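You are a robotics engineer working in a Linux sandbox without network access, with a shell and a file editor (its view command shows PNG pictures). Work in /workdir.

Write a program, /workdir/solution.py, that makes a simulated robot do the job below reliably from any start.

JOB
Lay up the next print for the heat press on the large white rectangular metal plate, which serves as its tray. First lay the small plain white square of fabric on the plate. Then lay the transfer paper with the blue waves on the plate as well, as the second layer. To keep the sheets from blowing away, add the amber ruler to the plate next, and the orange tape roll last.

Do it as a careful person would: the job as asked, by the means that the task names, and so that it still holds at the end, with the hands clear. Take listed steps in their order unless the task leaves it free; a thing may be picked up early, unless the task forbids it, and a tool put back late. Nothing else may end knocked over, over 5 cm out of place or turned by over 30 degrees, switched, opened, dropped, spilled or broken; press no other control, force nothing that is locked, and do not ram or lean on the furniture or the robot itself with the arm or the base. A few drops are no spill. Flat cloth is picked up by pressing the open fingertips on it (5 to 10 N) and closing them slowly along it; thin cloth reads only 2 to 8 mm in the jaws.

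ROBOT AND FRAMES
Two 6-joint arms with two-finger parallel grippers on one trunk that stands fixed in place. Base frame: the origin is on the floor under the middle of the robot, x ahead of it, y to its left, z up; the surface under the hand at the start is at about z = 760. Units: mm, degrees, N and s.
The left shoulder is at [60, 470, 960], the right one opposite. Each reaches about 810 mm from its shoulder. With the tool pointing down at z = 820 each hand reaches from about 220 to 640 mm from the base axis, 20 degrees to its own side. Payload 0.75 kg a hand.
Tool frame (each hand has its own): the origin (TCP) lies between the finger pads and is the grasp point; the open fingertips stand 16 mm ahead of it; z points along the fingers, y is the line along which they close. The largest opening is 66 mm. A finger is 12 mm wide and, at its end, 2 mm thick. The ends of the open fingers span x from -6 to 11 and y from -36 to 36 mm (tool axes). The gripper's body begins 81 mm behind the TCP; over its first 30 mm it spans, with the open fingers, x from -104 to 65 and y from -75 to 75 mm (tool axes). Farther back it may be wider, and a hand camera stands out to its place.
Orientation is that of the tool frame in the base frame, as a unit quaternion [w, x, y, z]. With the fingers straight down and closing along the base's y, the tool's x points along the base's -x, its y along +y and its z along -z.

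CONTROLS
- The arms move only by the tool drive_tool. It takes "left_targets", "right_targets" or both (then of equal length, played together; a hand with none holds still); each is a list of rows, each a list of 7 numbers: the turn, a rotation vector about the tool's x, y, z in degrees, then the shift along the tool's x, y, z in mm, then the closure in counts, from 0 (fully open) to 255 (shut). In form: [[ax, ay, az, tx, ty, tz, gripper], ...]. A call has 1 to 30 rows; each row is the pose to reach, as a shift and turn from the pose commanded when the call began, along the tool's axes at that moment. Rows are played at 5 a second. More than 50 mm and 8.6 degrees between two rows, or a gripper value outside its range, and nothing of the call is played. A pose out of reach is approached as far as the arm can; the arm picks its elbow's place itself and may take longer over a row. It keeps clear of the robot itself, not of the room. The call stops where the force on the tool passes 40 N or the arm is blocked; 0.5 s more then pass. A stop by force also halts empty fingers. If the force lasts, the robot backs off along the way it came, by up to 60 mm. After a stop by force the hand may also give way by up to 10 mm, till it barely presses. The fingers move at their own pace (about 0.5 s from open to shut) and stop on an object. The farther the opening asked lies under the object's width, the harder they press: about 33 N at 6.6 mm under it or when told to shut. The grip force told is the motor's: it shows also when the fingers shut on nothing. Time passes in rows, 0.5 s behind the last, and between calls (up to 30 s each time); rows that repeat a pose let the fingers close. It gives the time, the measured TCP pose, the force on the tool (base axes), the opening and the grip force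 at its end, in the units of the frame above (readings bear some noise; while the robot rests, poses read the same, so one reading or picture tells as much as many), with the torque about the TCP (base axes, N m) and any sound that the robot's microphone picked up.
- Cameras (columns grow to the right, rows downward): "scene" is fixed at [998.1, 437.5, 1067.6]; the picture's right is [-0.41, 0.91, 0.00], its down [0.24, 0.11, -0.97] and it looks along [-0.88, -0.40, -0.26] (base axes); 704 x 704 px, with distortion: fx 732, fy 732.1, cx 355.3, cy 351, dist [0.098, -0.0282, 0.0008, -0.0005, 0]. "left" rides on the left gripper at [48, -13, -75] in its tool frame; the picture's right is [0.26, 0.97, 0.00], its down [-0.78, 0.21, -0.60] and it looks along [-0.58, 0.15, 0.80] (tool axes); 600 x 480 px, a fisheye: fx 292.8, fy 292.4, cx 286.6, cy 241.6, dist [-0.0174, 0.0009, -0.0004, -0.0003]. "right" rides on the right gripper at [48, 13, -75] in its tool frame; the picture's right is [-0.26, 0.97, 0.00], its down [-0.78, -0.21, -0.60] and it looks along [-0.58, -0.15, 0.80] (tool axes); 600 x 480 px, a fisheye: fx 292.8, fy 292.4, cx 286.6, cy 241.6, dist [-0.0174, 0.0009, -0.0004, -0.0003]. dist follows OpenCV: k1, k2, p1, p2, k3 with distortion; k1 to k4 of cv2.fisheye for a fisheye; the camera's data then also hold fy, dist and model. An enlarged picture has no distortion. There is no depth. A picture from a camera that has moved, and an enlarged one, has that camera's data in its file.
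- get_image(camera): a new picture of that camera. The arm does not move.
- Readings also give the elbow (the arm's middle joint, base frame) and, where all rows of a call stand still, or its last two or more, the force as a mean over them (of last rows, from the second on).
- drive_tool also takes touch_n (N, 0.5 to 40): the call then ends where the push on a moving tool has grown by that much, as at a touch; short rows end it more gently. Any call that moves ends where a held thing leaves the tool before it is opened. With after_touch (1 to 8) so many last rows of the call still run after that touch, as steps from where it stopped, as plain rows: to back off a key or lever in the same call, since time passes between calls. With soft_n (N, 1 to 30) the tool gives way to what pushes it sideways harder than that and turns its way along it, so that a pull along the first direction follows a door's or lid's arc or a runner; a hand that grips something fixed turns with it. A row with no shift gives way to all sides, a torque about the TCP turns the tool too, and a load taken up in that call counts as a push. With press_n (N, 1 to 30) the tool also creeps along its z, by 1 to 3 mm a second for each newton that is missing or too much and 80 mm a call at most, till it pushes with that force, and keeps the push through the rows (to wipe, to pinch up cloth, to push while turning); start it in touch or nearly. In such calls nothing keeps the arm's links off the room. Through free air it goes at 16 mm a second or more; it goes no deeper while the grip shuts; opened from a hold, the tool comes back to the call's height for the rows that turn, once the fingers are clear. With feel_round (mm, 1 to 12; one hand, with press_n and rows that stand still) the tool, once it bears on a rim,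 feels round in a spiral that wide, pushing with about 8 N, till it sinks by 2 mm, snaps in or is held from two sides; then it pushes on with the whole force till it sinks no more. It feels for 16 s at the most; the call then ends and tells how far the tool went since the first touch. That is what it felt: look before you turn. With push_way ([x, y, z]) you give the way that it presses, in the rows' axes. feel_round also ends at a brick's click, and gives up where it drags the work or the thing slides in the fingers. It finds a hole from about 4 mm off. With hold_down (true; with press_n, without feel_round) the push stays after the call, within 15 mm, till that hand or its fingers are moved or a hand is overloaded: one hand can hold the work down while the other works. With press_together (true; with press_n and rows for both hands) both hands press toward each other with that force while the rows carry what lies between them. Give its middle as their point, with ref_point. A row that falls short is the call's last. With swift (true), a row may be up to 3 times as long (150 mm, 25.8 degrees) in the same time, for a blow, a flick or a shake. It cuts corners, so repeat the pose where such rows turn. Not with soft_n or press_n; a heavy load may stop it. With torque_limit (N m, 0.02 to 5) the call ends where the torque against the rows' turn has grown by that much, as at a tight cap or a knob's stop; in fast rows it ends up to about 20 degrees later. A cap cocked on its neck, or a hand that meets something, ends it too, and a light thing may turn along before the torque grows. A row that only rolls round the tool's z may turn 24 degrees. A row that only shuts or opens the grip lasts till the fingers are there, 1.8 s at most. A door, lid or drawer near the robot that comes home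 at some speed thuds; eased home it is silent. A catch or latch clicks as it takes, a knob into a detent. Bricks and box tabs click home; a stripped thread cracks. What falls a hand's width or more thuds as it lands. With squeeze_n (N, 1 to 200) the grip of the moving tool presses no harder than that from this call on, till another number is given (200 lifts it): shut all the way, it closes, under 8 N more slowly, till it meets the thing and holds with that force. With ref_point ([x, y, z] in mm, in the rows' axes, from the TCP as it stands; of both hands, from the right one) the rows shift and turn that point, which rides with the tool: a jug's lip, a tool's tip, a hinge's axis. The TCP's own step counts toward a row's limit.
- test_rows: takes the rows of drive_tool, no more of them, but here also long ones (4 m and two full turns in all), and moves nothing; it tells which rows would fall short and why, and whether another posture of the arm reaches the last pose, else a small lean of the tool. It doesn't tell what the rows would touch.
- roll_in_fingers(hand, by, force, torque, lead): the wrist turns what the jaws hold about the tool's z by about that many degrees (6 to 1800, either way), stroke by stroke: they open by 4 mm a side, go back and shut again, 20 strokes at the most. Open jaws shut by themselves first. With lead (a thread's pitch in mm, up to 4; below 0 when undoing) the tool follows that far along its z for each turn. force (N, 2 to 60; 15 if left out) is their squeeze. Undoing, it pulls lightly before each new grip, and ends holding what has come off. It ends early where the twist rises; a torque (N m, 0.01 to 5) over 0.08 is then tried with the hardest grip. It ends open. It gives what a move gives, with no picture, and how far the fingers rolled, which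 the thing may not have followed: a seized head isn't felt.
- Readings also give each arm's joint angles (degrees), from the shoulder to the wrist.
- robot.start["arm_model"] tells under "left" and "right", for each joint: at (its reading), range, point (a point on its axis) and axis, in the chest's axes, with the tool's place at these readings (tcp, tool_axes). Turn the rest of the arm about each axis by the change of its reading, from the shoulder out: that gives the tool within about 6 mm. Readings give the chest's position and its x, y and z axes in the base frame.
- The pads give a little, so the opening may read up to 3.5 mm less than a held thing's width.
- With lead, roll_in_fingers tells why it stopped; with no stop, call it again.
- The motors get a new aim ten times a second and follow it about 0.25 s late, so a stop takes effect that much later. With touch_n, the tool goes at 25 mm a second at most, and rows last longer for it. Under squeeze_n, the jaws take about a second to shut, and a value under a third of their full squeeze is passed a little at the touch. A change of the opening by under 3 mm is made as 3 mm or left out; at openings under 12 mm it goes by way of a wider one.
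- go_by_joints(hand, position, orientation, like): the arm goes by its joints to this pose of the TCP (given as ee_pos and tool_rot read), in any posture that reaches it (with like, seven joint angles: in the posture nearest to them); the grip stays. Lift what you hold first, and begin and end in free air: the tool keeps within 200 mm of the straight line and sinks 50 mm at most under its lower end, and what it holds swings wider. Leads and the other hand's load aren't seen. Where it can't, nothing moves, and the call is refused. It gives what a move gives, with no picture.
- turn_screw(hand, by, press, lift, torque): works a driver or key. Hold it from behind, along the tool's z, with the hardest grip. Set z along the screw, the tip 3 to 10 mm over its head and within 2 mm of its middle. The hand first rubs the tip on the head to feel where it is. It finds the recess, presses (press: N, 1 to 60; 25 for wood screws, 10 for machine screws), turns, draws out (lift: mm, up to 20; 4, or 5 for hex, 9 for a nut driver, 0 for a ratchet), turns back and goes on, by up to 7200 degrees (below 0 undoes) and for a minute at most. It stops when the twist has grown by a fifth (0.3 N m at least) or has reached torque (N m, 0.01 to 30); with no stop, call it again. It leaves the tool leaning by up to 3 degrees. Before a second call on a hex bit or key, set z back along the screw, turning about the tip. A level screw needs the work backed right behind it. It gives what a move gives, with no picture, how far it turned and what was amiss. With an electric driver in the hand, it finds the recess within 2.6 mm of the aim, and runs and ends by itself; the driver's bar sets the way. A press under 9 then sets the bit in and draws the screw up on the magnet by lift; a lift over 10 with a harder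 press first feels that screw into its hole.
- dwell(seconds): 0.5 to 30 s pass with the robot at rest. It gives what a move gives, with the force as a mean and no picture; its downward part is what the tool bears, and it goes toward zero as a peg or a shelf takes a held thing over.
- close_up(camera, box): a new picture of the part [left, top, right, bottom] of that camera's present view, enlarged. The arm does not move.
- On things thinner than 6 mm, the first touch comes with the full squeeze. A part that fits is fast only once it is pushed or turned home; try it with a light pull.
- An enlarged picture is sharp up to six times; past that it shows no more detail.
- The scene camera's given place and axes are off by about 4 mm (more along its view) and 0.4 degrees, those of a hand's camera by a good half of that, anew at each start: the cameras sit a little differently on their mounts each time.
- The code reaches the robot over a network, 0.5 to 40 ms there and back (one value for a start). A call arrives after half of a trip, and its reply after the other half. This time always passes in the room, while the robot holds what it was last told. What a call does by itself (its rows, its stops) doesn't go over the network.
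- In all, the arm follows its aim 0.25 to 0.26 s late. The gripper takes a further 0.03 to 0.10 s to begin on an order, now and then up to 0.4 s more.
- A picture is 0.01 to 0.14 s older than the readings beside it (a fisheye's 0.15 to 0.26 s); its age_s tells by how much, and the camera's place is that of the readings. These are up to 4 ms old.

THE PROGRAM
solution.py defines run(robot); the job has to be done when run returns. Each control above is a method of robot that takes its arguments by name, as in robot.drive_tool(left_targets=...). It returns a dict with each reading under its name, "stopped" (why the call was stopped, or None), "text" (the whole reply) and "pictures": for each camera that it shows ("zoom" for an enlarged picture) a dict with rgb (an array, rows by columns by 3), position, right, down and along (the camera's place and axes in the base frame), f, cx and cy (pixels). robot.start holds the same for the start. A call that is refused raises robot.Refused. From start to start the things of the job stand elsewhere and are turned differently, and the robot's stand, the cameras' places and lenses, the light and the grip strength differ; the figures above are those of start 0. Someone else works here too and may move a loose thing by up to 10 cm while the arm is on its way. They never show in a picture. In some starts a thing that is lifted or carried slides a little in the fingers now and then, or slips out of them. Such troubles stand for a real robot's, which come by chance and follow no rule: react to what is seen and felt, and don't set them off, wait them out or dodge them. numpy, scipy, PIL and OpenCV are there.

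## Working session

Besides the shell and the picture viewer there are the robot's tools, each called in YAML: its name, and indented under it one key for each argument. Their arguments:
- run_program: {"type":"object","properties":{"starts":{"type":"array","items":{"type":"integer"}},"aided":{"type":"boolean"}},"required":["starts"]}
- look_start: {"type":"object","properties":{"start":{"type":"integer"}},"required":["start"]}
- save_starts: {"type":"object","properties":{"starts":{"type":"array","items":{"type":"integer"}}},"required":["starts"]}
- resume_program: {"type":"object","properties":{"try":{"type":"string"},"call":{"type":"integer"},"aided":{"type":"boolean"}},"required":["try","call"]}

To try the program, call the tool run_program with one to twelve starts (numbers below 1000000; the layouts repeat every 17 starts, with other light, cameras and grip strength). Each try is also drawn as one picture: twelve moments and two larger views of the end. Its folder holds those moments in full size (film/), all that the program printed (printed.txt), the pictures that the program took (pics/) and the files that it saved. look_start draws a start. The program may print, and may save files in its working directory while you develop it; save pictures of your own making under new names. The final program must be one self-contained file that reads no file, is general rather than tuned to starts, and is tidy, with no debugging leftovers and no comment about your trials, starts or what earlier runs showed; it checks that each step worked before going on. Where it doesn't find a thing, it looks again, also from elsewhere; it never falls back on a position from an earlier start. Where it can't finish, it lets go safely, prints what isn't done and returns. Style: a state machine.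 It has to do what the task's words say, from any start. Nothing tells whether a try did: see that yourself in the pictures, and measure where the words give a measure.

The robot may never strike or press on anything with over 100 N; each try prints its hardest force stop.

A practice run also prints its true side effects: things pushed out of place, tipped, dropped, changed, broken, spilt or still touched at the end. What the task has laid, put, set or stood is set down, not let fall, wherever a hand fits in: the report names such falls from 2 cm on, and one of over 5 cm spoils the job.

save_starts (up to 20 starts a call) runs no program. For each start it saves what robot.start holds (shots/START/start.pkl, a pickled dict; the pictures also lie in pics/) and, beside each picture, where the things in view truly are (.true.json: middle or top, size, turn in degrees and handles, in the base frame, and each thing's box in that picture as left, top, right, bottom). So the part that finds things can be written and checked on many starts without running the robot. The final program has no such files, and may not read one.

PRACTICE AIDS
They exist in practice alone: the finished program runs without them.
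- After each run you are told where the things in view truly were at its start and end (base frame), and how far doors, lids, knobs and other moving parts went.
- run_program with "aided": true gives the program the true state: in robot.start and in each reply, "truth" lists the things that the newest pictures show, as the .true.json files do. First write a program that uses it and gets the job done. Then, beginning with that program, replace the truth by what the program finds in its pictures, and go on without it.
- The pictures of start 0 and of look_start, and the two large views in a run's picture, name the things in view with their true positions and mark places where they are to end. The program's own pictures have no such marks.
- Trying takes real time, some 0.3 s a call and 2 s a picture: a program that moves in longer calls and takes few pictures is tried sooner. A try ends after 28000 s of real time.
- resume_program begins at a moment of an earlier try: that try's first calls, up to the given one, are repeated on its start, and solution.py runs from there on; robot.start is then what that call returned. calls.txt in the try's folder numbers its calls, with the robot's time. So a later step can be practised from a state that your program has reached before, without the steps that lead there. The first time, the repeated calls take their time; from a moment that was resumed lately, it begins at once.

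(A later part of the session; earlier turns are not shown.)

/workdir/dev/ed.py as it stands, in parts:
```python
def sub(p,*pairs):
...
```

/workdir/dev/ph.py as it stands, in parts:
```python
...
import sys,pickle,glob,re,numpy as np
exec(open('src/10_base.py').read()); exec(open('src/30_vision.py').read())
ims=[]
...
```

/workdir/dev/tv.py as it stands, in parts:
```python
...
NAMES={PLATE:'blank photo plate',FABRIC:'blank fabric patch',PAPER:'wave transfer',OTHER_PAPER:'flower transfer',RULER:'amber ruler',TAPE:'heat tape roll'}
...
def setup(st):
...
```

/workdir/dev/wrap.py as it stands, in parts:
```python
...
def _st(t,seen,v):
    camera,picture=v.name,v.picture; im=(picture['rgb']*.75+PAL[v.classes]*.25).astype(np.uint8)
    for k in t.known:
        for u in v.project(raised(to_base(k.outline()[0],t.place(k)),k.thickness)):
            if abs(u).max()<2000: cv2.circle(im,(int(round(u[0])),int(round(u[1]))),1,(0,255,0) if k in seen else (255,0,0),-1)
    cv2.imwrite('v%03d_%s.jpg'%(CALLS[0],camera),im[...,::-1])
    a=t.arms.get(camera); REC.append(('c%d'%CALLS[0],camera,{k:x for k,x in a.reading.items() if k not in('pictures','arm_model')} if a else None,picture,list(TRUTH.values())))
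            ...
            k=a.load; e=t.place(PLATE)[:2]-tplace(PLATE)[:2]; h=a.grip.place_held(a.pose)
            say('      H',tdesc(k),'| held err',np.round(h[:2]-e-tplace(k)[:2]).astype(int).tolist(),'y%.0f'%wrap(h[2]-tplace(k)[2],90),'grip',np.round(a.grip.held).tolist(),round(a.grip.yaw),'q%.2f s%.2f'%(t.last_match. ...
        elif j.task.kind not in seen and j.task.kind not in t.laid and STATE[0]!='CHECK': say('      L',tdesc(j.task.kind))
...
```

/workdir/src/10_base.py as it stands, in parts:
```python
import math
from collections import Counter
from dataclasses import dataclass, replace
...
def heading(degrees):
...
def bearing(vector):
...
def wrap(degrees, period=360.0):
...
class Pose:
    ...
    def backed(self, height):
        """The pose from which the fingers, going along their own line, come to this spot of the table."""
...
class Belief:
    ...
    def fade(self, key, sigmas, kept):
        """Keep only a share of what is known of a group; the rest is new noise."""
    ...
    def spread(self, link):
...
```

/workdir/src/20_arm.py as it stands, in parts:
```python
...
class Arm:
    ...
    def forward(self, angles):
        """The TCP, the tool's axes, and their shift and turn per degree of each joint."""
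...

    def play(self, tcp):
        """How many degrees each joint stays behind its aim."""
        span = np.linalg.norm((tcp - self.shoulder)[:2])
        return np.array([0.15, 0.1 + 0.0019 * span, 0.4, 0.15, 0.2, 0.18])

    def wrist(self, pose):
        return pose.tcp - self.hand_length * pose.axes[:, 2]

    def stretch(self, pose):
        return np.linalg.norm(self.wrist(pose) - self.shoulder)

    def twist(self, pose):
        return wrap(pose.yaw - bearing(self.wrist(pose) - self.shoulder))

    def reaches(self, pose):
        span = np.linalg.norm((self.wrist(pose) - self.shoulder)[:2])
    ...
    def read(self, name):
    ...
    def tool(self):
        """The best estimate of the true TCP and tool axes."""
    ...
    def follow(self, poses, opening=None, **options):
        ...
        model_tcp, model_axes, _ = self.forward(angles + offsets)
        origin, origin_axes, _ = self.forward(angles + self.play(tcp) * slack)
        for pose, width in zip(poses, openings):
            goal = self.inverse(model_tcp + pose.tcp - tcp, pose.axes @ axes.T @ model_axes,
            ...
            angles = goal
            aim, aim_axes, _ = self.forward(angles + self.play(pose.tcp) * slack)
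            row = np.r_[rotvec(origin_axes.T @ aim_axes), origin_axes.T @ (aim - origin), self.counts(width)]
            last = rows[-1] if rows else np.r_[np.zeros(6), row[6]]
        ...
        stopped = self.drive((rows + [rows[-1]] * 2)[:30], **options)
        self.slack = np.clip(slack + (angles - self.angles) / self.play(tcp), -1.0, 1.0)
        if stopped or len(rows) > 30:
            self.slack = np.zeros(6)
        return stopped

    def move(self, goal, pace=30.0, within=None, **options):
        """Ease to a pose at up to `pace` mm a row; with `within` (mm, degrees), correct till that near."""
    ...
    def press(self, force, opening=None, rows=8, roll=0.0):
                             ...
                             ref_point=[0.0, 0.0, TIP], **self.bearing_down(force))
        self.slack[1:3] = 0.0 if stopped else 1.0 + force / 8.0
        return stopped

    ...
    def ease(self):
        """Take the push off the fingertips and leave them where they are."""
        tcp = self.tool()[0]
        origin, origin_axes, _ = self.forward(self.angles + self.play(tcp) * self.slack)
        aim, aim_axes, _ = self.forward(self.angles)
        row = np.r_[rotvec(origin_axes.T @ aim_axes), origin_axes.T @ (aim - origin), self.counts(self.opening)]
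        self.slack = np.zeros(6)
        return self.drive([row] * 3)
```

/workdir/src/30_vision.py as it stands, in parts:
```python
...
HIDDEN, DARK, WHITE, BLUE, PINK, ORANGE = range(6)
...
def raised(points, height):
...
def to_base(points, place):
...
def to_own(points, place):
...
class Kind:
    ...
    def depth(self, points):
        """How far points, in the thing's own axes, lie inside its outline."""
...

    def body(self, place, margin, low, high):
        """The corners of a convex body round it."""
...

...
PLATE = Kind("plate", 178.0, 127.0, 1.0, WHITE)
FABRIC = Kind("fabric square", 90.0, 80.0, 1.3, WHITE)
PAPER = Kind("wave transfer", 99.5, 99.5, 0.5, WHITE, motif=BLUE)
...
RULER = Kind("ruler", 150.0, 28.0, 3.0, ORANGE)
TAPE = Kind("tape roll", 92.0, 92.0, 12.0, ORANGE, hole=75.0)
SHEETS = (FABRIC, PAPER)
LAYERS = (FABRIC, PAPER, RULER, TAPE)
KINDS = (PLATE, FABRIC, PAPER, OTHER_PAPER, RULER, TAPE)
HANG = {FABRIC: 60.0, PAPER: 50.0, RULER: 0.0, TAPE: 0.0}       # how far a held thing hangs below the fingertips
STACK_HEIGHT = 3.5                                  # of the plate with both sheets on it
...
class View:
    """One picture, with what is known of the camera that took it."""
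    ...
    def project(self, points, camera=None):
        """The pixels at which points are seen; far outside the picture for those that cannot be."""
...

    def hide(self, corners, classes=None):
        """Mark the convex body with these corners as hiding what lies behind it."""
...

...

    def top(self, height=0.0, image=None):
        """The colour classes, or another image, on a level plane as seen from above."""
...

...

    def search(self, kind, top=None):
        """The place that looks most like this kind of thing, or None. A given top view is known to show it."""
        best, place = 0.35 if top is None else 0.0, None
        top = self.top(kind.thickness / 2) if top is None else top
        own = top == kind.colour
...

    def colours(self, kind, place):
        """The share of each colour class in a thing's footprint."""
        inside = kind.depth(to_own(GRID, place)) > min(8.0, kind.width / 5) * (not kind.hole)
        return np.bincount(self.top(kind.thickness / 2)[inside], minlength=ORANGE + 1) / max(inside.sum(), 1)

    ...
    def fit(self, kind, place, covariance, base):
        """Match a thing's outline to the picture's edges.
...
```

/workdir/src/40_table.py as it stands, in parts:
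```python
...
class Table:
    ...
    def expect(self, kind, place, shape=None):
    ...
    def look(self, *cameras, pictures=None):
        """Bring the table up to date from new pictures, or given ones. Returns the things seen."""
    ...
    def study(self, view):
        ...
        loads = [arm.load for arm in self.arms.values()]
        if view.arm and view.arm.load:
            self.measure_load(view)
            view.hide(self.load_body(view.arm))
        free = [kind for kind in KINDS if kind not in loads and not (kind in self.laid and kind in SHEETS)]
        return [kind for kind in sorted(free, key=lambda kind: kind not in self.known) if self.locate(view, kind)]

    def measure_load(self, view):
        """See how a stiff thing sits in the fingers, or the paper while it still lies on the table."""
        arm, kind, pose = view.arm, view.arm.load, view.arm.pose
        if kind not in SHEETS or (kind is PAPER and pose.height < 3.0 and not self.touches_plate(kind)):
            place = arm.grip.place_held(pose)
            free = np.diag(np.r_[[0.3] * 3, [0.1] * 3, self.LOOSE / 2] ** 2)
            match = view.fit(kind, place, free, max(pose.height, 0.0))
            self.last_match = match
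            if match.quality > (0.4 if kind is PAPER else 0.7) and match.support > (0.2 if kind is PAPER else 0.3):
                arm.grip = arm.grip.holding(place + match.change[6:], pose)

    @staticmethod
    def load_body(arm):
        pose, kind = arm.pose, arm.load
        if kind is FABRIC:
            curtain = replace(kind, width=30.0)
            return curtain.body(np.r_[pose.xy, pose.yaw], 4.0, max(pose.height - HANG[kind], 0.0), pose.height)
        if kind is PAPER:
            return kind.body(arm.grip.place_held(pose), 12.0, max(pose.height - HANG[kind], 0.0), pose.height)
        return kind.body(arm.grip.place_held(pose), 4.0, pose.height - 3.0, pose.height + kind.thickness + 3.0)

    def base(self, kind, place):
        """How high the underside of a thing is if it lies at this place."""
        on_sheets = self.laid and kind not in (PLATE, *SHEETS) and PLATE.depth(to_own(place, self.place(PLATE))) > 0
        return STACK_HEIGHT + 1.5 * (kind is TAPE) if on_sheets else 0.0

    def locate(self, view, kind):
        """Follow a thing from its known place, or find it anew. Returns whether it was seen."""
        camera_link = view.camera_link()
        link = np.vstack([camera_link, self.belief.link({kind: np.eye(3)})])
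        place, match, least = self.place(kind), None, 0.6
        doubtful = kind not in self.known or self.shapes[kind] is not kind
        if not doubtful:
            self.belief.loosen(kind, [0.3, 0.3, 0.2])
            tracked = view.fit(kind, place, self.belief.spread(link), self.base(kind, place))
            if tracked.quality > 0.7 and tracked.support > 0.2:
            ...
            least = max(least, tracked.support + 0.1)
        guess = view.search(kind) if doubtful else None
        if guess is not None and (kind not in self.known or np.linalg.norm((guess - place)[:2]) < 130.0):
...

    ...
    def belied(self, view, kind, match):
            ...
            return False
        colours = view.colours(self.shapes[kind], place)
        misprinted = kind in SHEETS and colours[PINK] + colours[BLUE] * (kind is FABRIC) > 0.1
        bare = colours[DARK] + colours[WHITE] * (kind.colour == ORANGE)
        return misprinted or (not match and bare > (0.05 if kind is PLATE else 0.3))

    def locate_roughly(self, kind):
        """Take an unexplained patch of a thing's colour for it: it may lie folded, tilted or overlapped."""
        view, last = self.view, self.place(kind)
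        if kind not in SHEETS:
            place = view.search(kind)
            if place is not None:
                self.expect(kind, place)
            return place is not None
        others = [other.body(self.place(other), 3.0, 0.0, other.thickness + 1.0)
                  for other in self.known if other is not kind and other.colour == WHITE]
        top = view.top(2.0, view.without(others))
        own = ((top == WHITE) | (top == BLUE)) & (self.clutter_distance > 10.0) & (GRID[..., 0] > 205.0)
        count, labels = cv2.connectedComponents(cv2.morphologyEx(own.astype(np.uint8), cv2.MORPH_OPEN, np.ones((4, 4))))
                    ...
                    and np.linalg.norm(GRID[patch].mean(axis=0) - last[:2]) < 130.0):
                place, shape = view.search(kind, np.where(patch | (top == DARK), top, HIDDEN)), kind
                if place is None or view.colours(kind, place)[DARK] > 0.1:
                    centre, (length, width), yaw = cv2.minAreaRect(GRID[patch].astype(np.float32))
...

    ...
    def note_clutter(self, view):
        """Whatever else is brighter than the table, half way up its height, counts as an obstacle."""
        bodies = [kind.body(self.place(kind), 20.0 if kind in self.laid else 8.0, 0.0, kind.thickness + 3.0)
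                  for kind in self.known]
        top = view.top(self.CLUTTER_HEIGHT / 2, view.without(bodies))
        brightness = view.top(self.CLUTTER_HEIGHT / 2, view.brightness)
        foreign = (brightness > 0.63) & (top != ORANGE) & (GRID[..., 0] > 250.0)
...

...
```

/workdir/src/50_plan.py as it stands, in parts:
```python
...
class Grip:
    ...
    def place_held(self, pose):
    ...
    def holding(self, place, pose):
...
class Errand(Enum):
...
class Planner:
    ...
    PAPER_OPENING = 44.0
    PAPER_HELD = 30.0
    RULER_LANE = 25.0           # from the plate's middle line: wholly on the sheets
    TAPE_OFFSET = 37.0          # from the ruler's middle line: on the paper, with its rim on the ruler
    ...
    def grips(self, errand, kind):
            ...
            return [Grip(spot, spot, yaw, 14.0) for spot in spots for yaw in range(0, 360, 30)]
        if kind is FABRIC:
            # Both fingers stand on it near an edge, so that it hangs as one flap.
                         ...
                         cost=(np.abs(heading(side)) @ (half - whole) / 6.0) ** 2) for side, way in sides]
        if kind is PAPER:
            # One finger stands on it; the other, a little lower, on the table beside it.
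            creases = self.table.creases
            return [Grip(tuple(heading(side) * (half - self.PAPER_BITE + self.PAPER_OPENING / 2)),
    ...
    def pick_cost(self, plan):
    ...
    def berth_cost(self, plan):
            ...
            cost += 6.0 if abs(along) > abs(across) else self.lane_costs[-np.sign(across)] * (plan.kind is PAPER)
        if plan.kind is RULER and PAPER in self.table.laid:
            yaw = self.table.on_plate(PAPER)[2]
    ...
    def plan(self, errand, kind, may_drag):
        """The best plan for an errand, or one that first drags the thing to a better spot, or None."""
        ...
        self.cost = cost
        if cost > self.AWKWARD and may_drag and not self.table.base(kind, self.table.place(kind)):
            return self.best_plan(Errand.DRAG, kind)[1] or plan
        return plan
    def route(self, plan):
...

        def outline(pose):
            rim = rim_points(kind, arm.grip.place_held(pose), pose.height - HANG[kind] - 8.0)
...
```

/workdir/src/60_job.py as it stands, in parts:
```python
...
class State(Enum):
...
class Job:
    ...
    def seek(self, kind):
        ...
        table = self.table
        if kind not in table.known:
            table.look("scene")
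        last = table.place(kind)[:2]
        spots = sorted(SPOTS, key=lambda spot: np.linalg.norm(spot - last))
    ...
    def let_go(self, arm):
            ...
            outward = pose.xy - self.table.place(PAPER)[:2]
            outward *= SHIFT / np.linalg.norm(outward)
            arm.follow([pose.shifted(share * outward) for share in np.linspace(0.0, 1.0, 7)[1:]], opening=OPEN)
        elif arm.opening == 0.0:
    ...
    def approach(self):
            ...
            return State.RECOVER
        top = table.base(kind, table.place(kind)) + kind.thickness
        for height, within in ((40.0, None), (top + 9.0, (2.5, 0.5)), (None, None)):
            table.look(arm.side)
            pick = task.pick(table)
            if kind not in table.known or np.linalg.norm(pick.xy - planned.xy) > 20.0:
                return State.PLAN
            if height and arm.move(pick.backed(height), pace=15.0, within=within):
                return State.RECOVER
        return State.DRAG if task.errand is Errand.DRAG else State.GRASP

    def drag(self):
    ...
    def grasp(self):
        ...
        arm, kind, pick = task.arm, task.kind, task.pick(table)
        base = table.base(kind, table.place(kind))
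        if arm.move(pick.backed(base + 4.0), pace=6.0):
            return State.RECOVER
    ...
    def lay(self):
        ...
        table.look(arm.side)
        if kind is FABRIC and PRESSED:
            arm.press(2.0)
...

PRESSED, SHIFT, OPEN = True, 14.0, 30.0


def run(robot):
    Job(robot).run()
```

```bash
cd /workdir && awk '$1>=88 && $1<=160' runs/019_start200/out.txt | grep -vE "  move|  look|press|touch" | sed -E 's/ +/ /g; s/\| unk \[[^]]*\]//; s/open [0-9.]+ top [0-9]+ cz \[[^]]*\]//g' | cut -c1-190; echo; awk '$1>=104 && $1<=146' runs/019_start214/out.txt | grep -vE "  move| L " | sed -E 's/ +/ /g; s/open [0-9.]+ top [0-9]+ cz \[[^]]*\]//g' | cut -c1-170
```

```text
 88 STOP stopped in row 11 (left hand): the held thing left the tool; the commanded pose is now the measured one
 88 CARRY -> RECOVER 
 89 fingers [14.0] {} (386.2 183.4 h37.4 y-14.2 l-0.2 r0.52) w 13.9 ff 0.2 F [-2.6, 2.0, -1.6]
 89 RECOVER -> CHECK 
 92 T fab -1 -4 y-3  | wav 2 -2 y-2  | rul 3 -64 y-2 z [0, 5] tilt 4 => sound 2 known True [-3.0, 66.0, -2.0] 150x28
 92 CHECK -> PLAN 
 92 PLAN -> APPROACH LAY ruler left grip [-60.0, 0.0] y0 o48 lean 0/0 berth [0.0, 25.0, 0.0] tw 25/32 st 363/387 cost 5.8
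 98 APPROACH -> GRASP 
104 H rul at 400 207 y164 onplate 0 -58 y0 z [38, 43] tilt 5 | held err [1, 0] y1 grip [-60.0, -2.0] -1 q1.00 s0.41
104 GRASP -> CARRY 
106 H rul at 390 174 y164 onplate 1 -24 y0 z [43, 50] tilt 5 | held err [1, 0] y1 grip [-59.0, -0.0] -1 q1.00 s0.42
106 CARRY -> LAY 
109 H rul at 389 176 y164 onplate 2 -25 y0 z [4, 11] tilt 5 | held err [2, -1] y0 grip [-60.0, -1.0] -1 q0.95 s0.40
110 fingers [40.7] {} (327.4 191.9 h4.1 y-17.0 l-0.2 r0.20) w 40.9 ff 0.0 F [1.1, -2.2, 5.0]
111 LAY -> CHECK 
114 T fab -1 -3 y-2  | wav 2 -1 y-1  | rul 2 -25 y0 z [3, 6] tilt 0 => sound 3 
114 CHECK -> PLAN 
114 PLAN -> APPROACH LAY tape roll left grip [-21.0, -36.0] y330 o32 lean 0/0 berth [-0.0, -12.0, 0.0] tw 14/5 st 282/458 cost 0.0
120 APPROACH -> GRASP 
126 H tap at 285 309 y112 onplate 139 -125 y38 z [38, 50] tilt 0 | held err [-1, 1] y-22 grip [-18.0, -39.0] 330 q0.94 s0.51
126 GRASP -> CARRY 
128 H tap at 383 138 y96 onplate -3 13 y22 z [43, 55] tilt 0 | held err [1, 1] y-21 grip [-18.0, -39.0] 330 q0.84 s0.47
128 CARRY -> LAY 
131 H tap at 380 140 y95 onplate 1 12 y21 z [9, 22] tilt 0 | held err [4, 1] y-21 grip [-20.0, -41.0] 330 q0.78 s0.42
132 fingers [22.4] {} (347.8 108.7 h7.4 y-46.2 l-0.4 r0.09) w 22.6 ff 0.2 F [-0.5, 1.5, 5.5]
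133 LAY -> CHECK 
136 T wav 0 -6 y0  | rul 3 -13 y-2 z [3, 6] tilt 1 | tap -2 12 y19 z [4, 26] tilt 5 => sound 2 
136 CHECK -> PLAN 
136 PLAN -> APPROACH SET_ASIDE tape roll left grip [7.0, 41.0] y-10 o32 lean 0/0 berth [379.0, 382.0, -376.0] tw 14/-17 st 447/341 cost 24.5
142 APPROACH -> GRASP 
144 fingers [0.0] {} (396.7 177.6 h6.6 y-24.4 l-0.1 r0.12) w 8.1 ff 26.9 F [-0.4, 0.9, 5.5]
147 H tap at 381 141 y89 onplate 0 10 y15 z [33, 48] tilt 2 | held err [1, -1] y-14 grip [10.0, 40.0] -10 q0.91 s0.53
147 GRASP -> CARRY 
149 H tap at 384 376 y88 onplate 62 -216 y14 z [37, 53] tilt 2 | held err [-1, 1] y-14 grip [10.0, 39.0] -10 q1.00 s0.58
149 CARRY -> LAY 
153 H tap at 386 379 y88 onplate 61 -220 y14 z [0, 15] tilt 2 | held err [0, 1] y-14 grip [10.0, 39.0] -9 q0.98 s0.58
154 fingers [22.1] {} (401.1 416.7 h2.4 y-25.9 l0.1 r0.09) w 22.0 ff 0.1 F [-8.8, 1.7, 5.4]
155 LAY -> CHECK 
160 T wav 1 -7 y-1  | rul 3 -14 y-4 z [3, 6] tilt 0 | tap 61 -220 y14 z [0, 12] tilt 0 => sound 3 known True [-60.0, 221.0, -1.0] 92x92
160 CHECK -> PLAN 
160 PLAN -> APPROACH LAY tape roll left grip [-7.0, -41.0] y350 o32 lean 0/0 berth [-2.0, -14.0, 340.0] tw -3/6 st 326/458 cost 0.0

104 LAY -> CHECK 
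107 look l pla[-4, 1] oth[-3, 2] rul[-4, 0] | unk ['tap'] (429.0 57.7 h175.1 y-33.3 l8.6 r-0.05)
107 T wav -8 -8 y6  | rul 1 21 y-2 z [3, 7] tilt 2 | tap 1 -13 y-14 z [6, 27] tilt 6 => sound 3 known False [-0.0, -13.0, -380.0] 92x92
107 CHECK -> PLAN 
108 look s pla[-4, 0] rul[-4, -1] | unk ['tap'] 
110 look l pla[-4, 0] oth[-2, 2] rul[-4, -1] | unk ['tap'] (409.4 62.6 h215.3 y-33.7 l12.7 r0.21)
112 look l pla[-3, 0] oth[-1, 1] rul[-4, -1] | unk ['tap'] (462.6 121.3 h209.4 y-27.9 l11.9 r-0.37)
114 look l pla[-3, 0] oth[-1, 1] rul[-4, -1] | unk ['tap'] (323.8 95.6 h213.2 y-38.4 l0.8 r0.07)
117 look r pla[-3, -1] | unk ['tap'] (476.3 -162.1 h202.6 y25.1 l6.7 r-0.20)
117 PLAN -> APPROACH LAY tape roll left grip [-39.0, -14.0] y290 o32 lean 5/5 berth [-1.0, -14.0, 340.0] tw -19/-39 st 542/538 cost 23.6
120 look l pla[-3, -1] rul[-4, -1] | unk ['tap'] (408.6 32.8 h86.3 y-70.1 l3.7 r0.02)
120 APPROACH -> PLAN 
121 look s pla[-4, 0] rul[-4, -1] | unk ['tap'] 
123 look l pla[-4, 0] oth[-2, 2] rul[-4, -1] | unk ['tap'] (408.4 69.8 h191.4 y-33.5 l10.1 r0.75)
125 look l pla[-3, -1] oth[1, 2] rul[-3, -1] | unk ['tap'] (460.4 123.8 h209.6 y-27.9 l11.7 r0.27)
127 look l pla[-3, -1] oth[1, 2] rul[-3, -1] | unk ['tap'] (324.5 96.5 h209.7 y-38.4 l-0.0 r0.54)
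130 look r pla[-3, -1] | unk ['tap'] (473.5 -163.9 h201.3 y25.0 l6.5 r-0.49)
130 PLAN -> APPROACH LAY tape roll left grip [-39.0, -14.0] y290 o32 lean 5/5 berth [-1.0, -14.0, 340.0] tw -19/-39 st 542/538 cost 23.6
133 look l pla[-3, -1] rul[-3, -1] | unk ['tap'] (408.4 36.7 h84.9 y-69.9 l3.4 r0.26)
133 APPROACH -> PLAN 
134 look s pla[-3, 0] rul[-3, -1] | unk ['tap'] 
136 look l pla[-3, 0] oth[1, 2] rul[-3, -1] | unk ['tap'] (412.8 70.7 h196.9 y-32.9 l10.8 r0.73)
138 look l pla[-3, 0] oth[0, 2] rul[-3, -1] tap[-2, -3] | unk [] (463.3 121.5 h208.4 y-27.9 l11.9 r-0.09)
138 PLAN -> APPROACH LAY tape roll left grip [-42.0, 0.0] y270 o32 lean 5/5 berth [-1.0, -14.0, 0.0] tw -39/-39 st 540/537 cost 23.7
140 look l pla[-3, 0] rul[-4, -1] tap[-2, -2] | unk [] (404.0 35.8 h95.2 y-90.0 l5.1 r-0.00)
142 look l pla[-3, 0] rul[-4, -1] tap[-2, -2] | unk [] (403.8 40.4 h39.5 y-90.0 l4.6 r-0.31)
144 look l pla[-4, 0] rul[-4, 0] tap[-2, -1] | unk [] (404.4 36.3 h25.3 y-89.3 l5.1 r-0.00)
144 APPROACH -> GRASP 
146 fingers [0.0] {} (403.4 36.2 h5.6 y-88.9 l5.1 r-0.20) w 7.2 ff 22.8 F [3.0, -3.4, 3.8]
```

```bash
cd /workdir && cat dev/vp.py; python dev/vp.py 3 019:200:136 019:214:107 019:214:110 019:214:120 019:195:136 019:216:125 2>&1 | tail -2
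```

```text
# vp.py cols run:start:call[:x0,y0,x1,y1] ... montage of logged pictures
import sys,pickle,cv2,numpy as np
cols=int(sys.argv[1]); ims=[]; L={}
for a in sys.argv[2:]:
    p=a.split(':'); f=f'runs/{p[0]}_start{p[1]}/log.pkl'
    if f not in L: L[f]=pickle.load(open(f,'rb'))[1]
    im=[r for r in L[f] if int(r[0][1:])<=int(p[2])][-1][3]['rgb']
    if len(p)>3: x0,y0,x1,y1=map(int,p[3].split(',')); im=im[y0:y1,x0:x1]
    im=cv2.resize(im,(450,360),interpolation=cv2.INTER_CUBIC); cv2.putText(im,':'.join(p[:3]),(4,14),0,.45,(255,255,0)); ims.append(im)
while len(ims)%cols: ims.append(ims[0]*0)
cv2.imwrite('dev/m.png',np.vstack([np.hstack(ims[i:i+cols]) for i in range(0,len(ims),cols)])[...,::-1])
```

```bash
cd /workdir && python - <<'EOF'
import cv2,numpy as np,pickle
ims=[]
for r,s,c in(('019',200,136),('019',214,107),('019',214,120)):
    d=f'runs/{r}_start{s}'; rec=pickle.load(open(d+'/log.pkl','rb'))[1]; x=[q for q in rec if q[0]==f'c{c}'][-1]
    a=x[3]['rgb'][...,::-1]; b=cv2.imread(f'{d}/v{c:03d}_{x[1]}.jpg')
    ims.append(np.vstack([cv2.resize(i[0:260,140:460],None,fx=1.35,fy=1.35) for i in(a,b)]))
cv2.imwrite('dev/m.png',np.hstack(ims))
EOF
```

```text
(no output)
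```

View /workdir/dev/m.png

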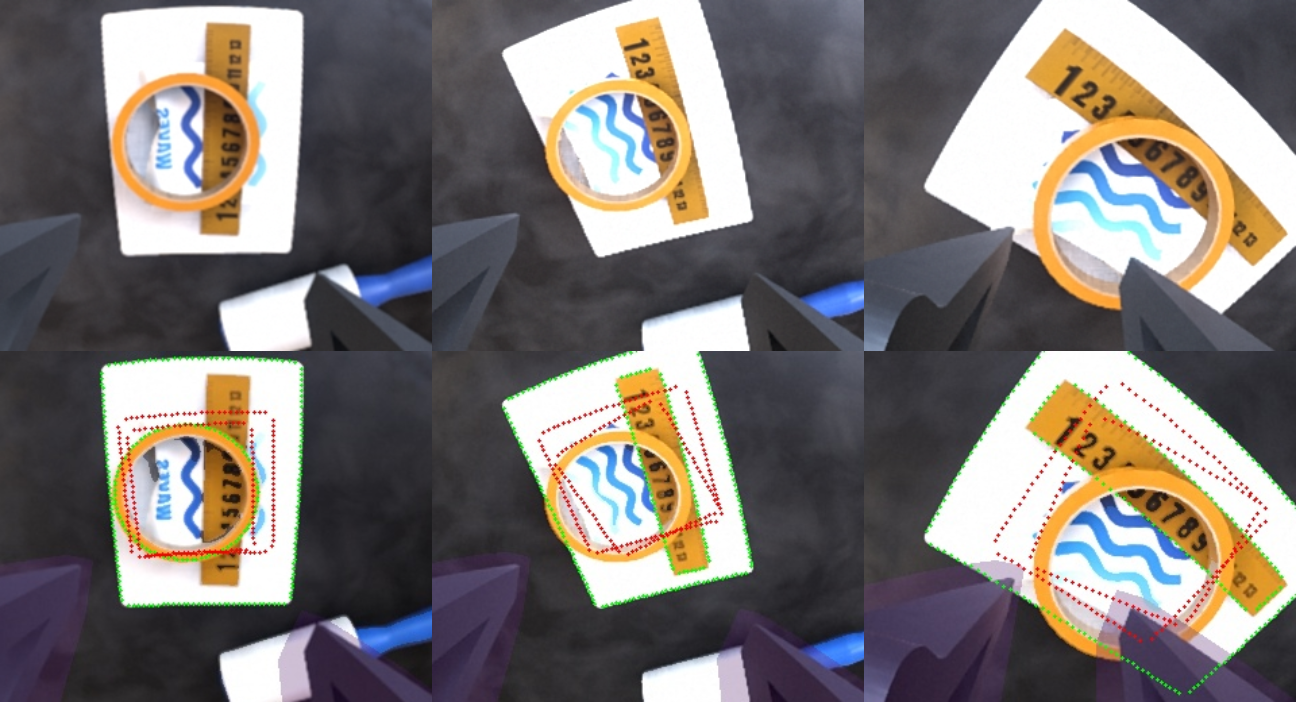

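```bash
cd /workdir && python - <<'EOF'
import sys; sys.path.insert(0,'dev')
from ed import sub
sub('src/10_base.py',("import math\n","import copy\nimport math\n"))
sub('src/20_arm.py',
(("    def play(self, tcp):","    def wrist("),
'''    def play(self, tcp):
        """How many degrees each joint stays behind its aim."""
        span = np.linalg.norm((tcp - self.shoulder)[:2])
        return np.array([0.15, 0.35 + 0.0016 * span, 0.4, 0.15, 0.2, 0.18])

    def sag(self, tcp):
        """How many degrees each joint gives way under the arm's weight."""
        span = np.linalg.norm((tcp - self.shoulder)[:2])
        return np.array([0.0, 0.003 * (span - 230.0), 0.0, 0.0, 0.0, 0.0])

    def aim(self, angles, tcp, slack):
        """The TCP and axes to command, for the joints to stand at these angles and so far into their play."""
        return self.forward(angles + self.play(tcp) * slack - self.sag(tcp))[:2]

'''),
("        origin, origin_axes, _ = self.forward(angles + self.play(tcp) * slack)\n","        origin, origin_axes = self.aim(angles, tcp, slack)\n"),
("            aim, aim_axes, _ = self.forward(angles + self.play(pose.tcp) * slack)\n","            aim, aim_axes = self.aim(angles, pose.tcp, slack)\n"),
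('''        self.slack = np.clip(slack + (angles - self.angles) / self.play(tcp), -1.0, 1.0)
        if stopped or len(rows) > 30:
            self.slack = np.zeros(6)
''','''        tcp = self.tool()[0]
        if stopped or len(rows) > 30:
            slack, angles = self.sag(tcp) / self.play(tcp), self.angles
        self.slack = np.clip(slack + (angles - self.angles) / self.play(tcp), -1.0, 1.0)
'''),
('''        origin, origin_axes, _ = self.forward(self.angles + self.play(tcp) * self.slack)
        aim, aim_axes, _ = self.forward(self.angles)
''','''        origin, origin_axes = self.aim(self.angles, tcp, self.slack)
        aim, aim_axes = self.aim(self.angles, tcp, 0.0)
'''),
("self.slack[1:3] = 0.0 if stopped else 1.0 + force / 8.0","self.slack[1:3] = 0.5 if stopped else 1.0 + force / 8.0"),
)
sub('src/30_vision.py',
(("    def body(self, place","    def outline("),
'''    def bodies(self, place, margin, low, high):
        """The corners of convex bodies that enclose it between two heights."""
        if self.hole:
            radii = (self.hole / 2 - margin, self.length / 2 + margin + 1.0)
            parts = [[radius * heading(angle + step) for radius in radii for step in (0, 30)]
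                     for angle in range(0, 360, 30)]
        else:
            half = np.array([self.length, self.width]) / 2 + margin
            parts = [half * [(1, 1), (1, -1), (-1, -1), (-1, 1)]]
        return [np.vstack([raised(to_base(part, place), height) for height in (low, high)]) for part in parts]

'''),
(("    def hide(self, corners","    def top(self"),
'''    def hide(self, bodies):
        """Mark convex bodies, each given by its corners, as hiding what lies behind them."""
        shares, camera = np.linspace(0.0, 0.5, 4)[:, None, None, None], self.camera()
        for corners in bodies:
            points = (corners[None, :, None] * shares + corners[None, None] * (1.0 - shares)).reshape(-1, 3)
            hull = cv2.convexHull(np.round(self.project(points, camera)).astype(np.int32))
            cv2.fillConvexPoly(self.classes, hull, HIDDEN)

    def hide_hand(self, arm):
        tcp, axes = arm.tool()
        sections = [(19.0, 9.0, 5.0), (-35.0, 18.0, 30.0), (-85.0, 22.0, 32.0)]    # z, half width, thickness
        fingers = [[(x, side * (arm.width / 2 + y), z) for z, half, thick in sections
                    for x in (-half, half) for y in (-3.0, thick)] for side in (-1.0, 1.0)]
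        self.hide(np.array(fingers) @ axes.T + tcp)

    def without(self, bodies):
        """The same view with these bodies blanked out."""
        view = copy.copy(self)
        view.classes = self.classes.copy()
        view.hide(bodies)
        return view

'''),
('''    def search(self, kind, top=None):''','''    def search(self, kind, base, top=None):'''),
('''self.top(kind.thickness / 2) if top is None''','''self.top(base + 0.7 * kind.thickness) if top is None'''),
('''    def colours(self, kind, place):''','''    def colours(self, kind, place, base=0.0):'''),
('''        return np.bincount(self.top(kind.thickness / 2)[inside], minlength=ORANGE + 1) / max(inside.sum(), 1)''',
'''        top = self.top(base + 0.7 * kind.thickness)
        return np.bincount(top[inside], minlength=ORANGE + 1) / max(inside.sum(), 1)'''),
)
sub('src/40_table.py',
(("        if view.arm and view.arm.load:","    def locate(self"),
'''        if view.arm and view.arm.load:
            self.measure_load(view)
            view.hide(self.load_bodies(view.arm))
        free = [kind for kind in KINDS if kind not in loads and not (kind in self.laid and kind in SHEETS)]
        return [kind for kind in sorted(free, key=lambda kind: kind not in self.known) if self.locate(view, kind)]

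    def measure_load(self, view):
        """See how a stiff thing sits in the fingers."""
        arm, kind, pose = view.arm, view.arm.load, view.arm.pose
        if kind not in SHEETS:
            place = arm.grip.place_held(pose)
            free = np.diag(np.r_[[0.3] * 3, [0.1] * 3, self.LOOSE / 2] ** 2)
            match = view.fit(kind, place, free, max(pose.height, 0.0))
            if match.quality > 0.7 and match.support > 0.3:
                arm.grip = arm.grip.holding(place + match.change[6:], pose)

    @staticmethod
    def load_bodies(arm):
        pose, kind = arm.pose, arm.load
        place, lowest = arm.grip.place_held(pose), max(pose.height - HANG[kind], 0.0)
        if kind is FABRIC:
            return replace(kind, width=30.0).bodies(np.r_[pose.xy, pose.yaw], 4.0, lowest, pose.height)
        if kind is PAPER:
            return kind.bodies(place, 12.0, lowest, pose.height)
        return kind.bodies(place, 4.0, lowest - 3.0, pose.height + kind.thickness + 3.0)

    def base(self, kind, place=None):
        """How high the underside of a thing is where it lies, or at another place."""
        place = self.place(kind) if place is None else place
        on_sheets = self.laid and kind not in (PLATE, *SHEETS) and PLATE.depth(to_own(place, self.place(PLATE))) > 0
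        return STACK_HEIGHT + 4.5 * (kind is TAPE) if on_sheets else 0.0

    def apart(self, view, kind, margin):
        """The view without the other known things of the same colour."""
        loads = [arm.load for arm in self.arms.values()]
        others = [other for other in self.known if other.colour == kind.colour and other not in (kind, *loads)]
        return view.without([body for other in others for body in other.bodies(
            self.place(other), margin, self.base(other), self.base(other) + other.thickness + 1.0)])

'''),
('''        camera_link = view.camera_link()
        link = np''','''        view = self.apart(view, kind, 1.0) if kind.colour == ORANGE else view
        camera_link = view.camera_link()
        link = np'''),
("place, match, least = self.place(kind), None, 0.6","place, match, least = self.place(kind), None, 0.45 if kind.colour == ORANGE else 0.6"),
("self.belief.spread(link), self.base(kind, place))","self.belief.spread(link), self.base(kind))"),
("guess = view.search(kind) if doubtful else None","guess = view.search(kind, self.base(kind)) if doubtful else None"),
("colours = view.colours(self.shapes[kind], place)","colours = view.colours(self.shapes[kind], place, self.base(kind))"),
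("        return misprinted or (not match and bare > (0.05 if kind is PLATE else 0.3))","        return misprinted or (not match and bare > {PLATE: 0.05, TAPE: 0.5}.get(kind, 0.3))"),
('''        view, last = self.view, self.place(kind)
        if kind not in SHEETS:
            place = view.search(kind)
''','''        view, last = self.apart(self.view, kind, 3.0), self.place(kind)
        if kind not in SHEETS:
            place = view.search(kind, self.base(kind))
'''),
('''        others = [other.body(self.place(other), 3.0, 0.0, other.thickness + 1.0)
                  for other in self.known if other is not kind and other.colour == WHITE]
        top = view.top(2.0, view.without(others))
''','''        top = view.top(2.0)
'''),
("view.search(kind, np.where(patch","view.search(kind, 0.0, np.where(patch"),
("or view.colours(kind, place)[DARK] > 0.1:","or self.view.colours(kind, place)[DARK] > 0.1:"),
('''        bodies = [kind.body(self.place(kind), 20.0 if kind in self.laid else 8.0, 0.0, kind.thickness + 3.0)
                  for kind in self.known]
        top = view.top(self.CLUTTER_HEIGHT / 2, view.without(bodies))
''','''        margins = {kind: 35.0 if kind is PLATE and self.laid else 8.0 for kind in self.known}
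        top = view.without([body for kind, margin in margins.items() for body in kind.bodies(
            self.place(kind), margin, 0.0, kind.thickness + 3.0)]).top(self.CLUTTER_HEIGHT / 2)
'''),
)
sub('src/50_plan.py',
("    PAPER_HELD = 30.0\n","    PAPER_HELD = 25.0           # from the paper's middle to the pinch\n"),
('''        if plan.kind is RULER and PAPER in self.table.laid:''','''        if plan.kind is TAPE:
            # Fingers that open across the plate would push the paper by its crease.
            cost += 8.0 * math.sin(math.radians(bearing(plan.grip.held) + plan.berth[2])) ** 2
        if plan.kind is RULER and PAPER in self.table.laid:'''),
('''        if cost > self.AWKWARD and may_drag and not self.table.base(kind, self.table.place(kind)):
''','''        if (not plan or self.pick_cost(plan) > self.AWKWARD) and may_drag and not self.table.base(kind):
'''))
sub('src/60_job.py',
('''        top = table.base(kind, table.place(kind)) + kind.thickness
        for height, within in ((40.0, None), (top + 9.0, (2.5, 0.5)), (None, None)):
            table.look(arm.side)
            pick = task.pick(table)
            if kind not in table.known or np.linalg.norm(pick.xy - planned.xy) > 20.0:
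                return State.PLAN
            if height and arm.move(pick.backed(height), pace=15.0, within=within):
                return State.RECOVER
        return State.DRAG if task.errand is Errand.DRAG else State.GRASP
''','''        low = table.base(kind) + kind.thickness + 10.0
        for stage in range(7):
            table.look(arm.side)
            pick = task.pick(table)
            if kind not in table.known or np.linalg.norm(pick.xy - planned.xy) > 20.0:
                break
            if stage % 2 == 0 and stage and np.linalg.norm(pick.backed(arm.pose.height).xy - arm.pose.xy) < 6.0:
                return State.DRAG if task.errand is Errand.DRAG else State.GRASP
            height, within = (low, (2.5, 0.5)) if stage % 2 else (40.0, None)
            if arm.move(pick.backed(height), pace=15.0, within=within):
                return State.RECOVER
        return State.PLAN
'''),
("        base = table.base(kind, table.place(kind))\n","        base = min(table.base(kind), STACK_HEIGHT + 1.0)\n"),
('''        if kind is PAPER:
            table.look(arm.side)
''',''),
('''            if kind not in table.known:
                table.locate_roughly(kind)
        if LAYERS''','''            for lost in {kind, *table.laid[len(SHEETS):]} - table.known:
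                table.locate_roughly(lost)
        if LAYERS'''),
('''SHIFT / np.linalg.norm(outward)''','''14.0 / np.linalg.norm(outward)'''),
("opening=OPEN)","opening=30.0)"),
("if kind is FABRIC and PRESSED:","if kind is FABRIC:"),
("PRESSED, SHIFT, OPEN = True, 14.0, 30.0\n\n\n",""),
)
sub('dev/wrap.py',(",'q%.2f s%.2f'%(t.last_match.quality,t.last_match.support) if hasattr(t,'last_match') else '')",")"))
EOF
grep -n "\.body(\|\.search(\|\.hide(" src/*.py | cut -c1-140; sh dev/build.sh dev/wrap.py
cat > dev/te.py <<'EOF'
# re-study one logged picture with a table set from the truth: te.py run:start:call:nlaid[:dx,dy]
import sys; A=sys.argv[1:]; sys.argv=sys.argv[:1]; __name__='x'
exec(open('dev/tv.py').read())
for a in A:
    r,s,last,n=a.split(':'); st,rec=pickle.load(open(f'runs/{r}_start{s}/log.pkl','rb')); b,arms,table=setup(st)
    for tag,h,rep,pic,tr in rec:
        c=int(tag[1:])
        if c>int(last): break
        if h in arms:
            a_=arms[h]; q=a_.angles; a_.reading=rep; b.fade((h,'trim'),a_.TRIM_SIGMAS,math.exp(-abs(a_.angles-q).sum()/80))
        T={t['name']:t for t in tr}
        if c==int(last):
            e=table.place(PLATE)[:2]-T[NAMES[PLATE]]['centre'][:2]; table.laid=list(LAYERS[:int(n)])
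            for k,d in ((RULER,(3,11)),(TAPE,(2,2))): table.expect(k,np.r_[T[NAMES[k]]['centre'][:2]+e+d,T[NAMES[k]]['yaw']])
            seen=table.look(h,pictures={h:pic}); print(a,[k.name for k in seen],[(k.name,k in table.known,(table.place(k)[:2]-e-T[NAMES[k]]['centre'][:2]).round(1)) for k in(RULER,TAPE)])
        elif c<16: table.look(h,pictures={h:pic})
        elif h in arms and rep[h+'_width']>60: v=View(h,pic,b,arms[h]); table.locate(v,PLATE)
EOF
python dev/te.py 019:200:136:3 019:214:107:3 019:214:110:3 019:214:120:3 019:189:130:3 019:216:125:3 019:193:114:3 018:198:121:3
```

```text
src/30_vision.py:177:        self.hide(np.array(fingers) @ axes.T + tcp)
src/30_vision.py:183:        view.hide(bodies)
src/40_table.py:65:            view.hide(self.load_bodies(view.arm))
src/40_table.py:116:        guess = view.search(kind, self.base(kind)) if doubtful else None
src/40_table.py:154:            place = view.search(kind, self.base(kind))
src/40_table.py:165:                place, shape = view.search(kind, 0.0, np.where(patch | (top == DARK), top, HIDDEN)), kind
019:200:136:3 ['plate', 'other transfer', 'ruler', 'tape roll'] [('ruler', True, array([0.6, 1.2])), ('tape roll', True, array([1.5, 0.6]))]
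019:214:107:3 ['plate', 'other transfer', 'ruler', 'tape roll'] [('ruler', True, array([-0.6, -0.6])), ('tape roll', True, array([ 1. , -2.8]))]
019:214:110:3 ['plate', 'other transfer', 'ruler', 'tape roll'] [('ruler', True, array([-0.1, -1.1])), ('tape roll', True, array([ 1.9, -3.2]))]
019:214:120:3 ['plate', 'ruler', 'tape roll'] [('ruler', True, array([-0.7, -0.2])), ('tape roll', True, array([ 1.2, -3.3]))]
019:189:130:3 ['plate', 'other transfer', 'ruler', 'tape roll'] [('ruler', True, array([-0.1, -0.6])), ('tape roll', True, array([ 1.8, -3.1]))]
019:216:125:3 ['plate', 'other transfer', 'ruler', 'tape roll'] [('ruler', True, array([-0.4, -0.3])), ('tape roll', True, array([ 2.4, -0.8]))]
019:193:114:3 ['plate', 'other transfer', 'ruler', 'tape roll'] [('ruler', True, array([0.6, 0.1])), ('tape roll', True, array([0.3, 0.2]))]
018:198:121:3 ['plate', 'other transfer', 'ruler', 'tape roll'] [('ruler', True, array([-0.3,  0.3])), ('tape roll', True, array([-0.1,  0.3]))]
```

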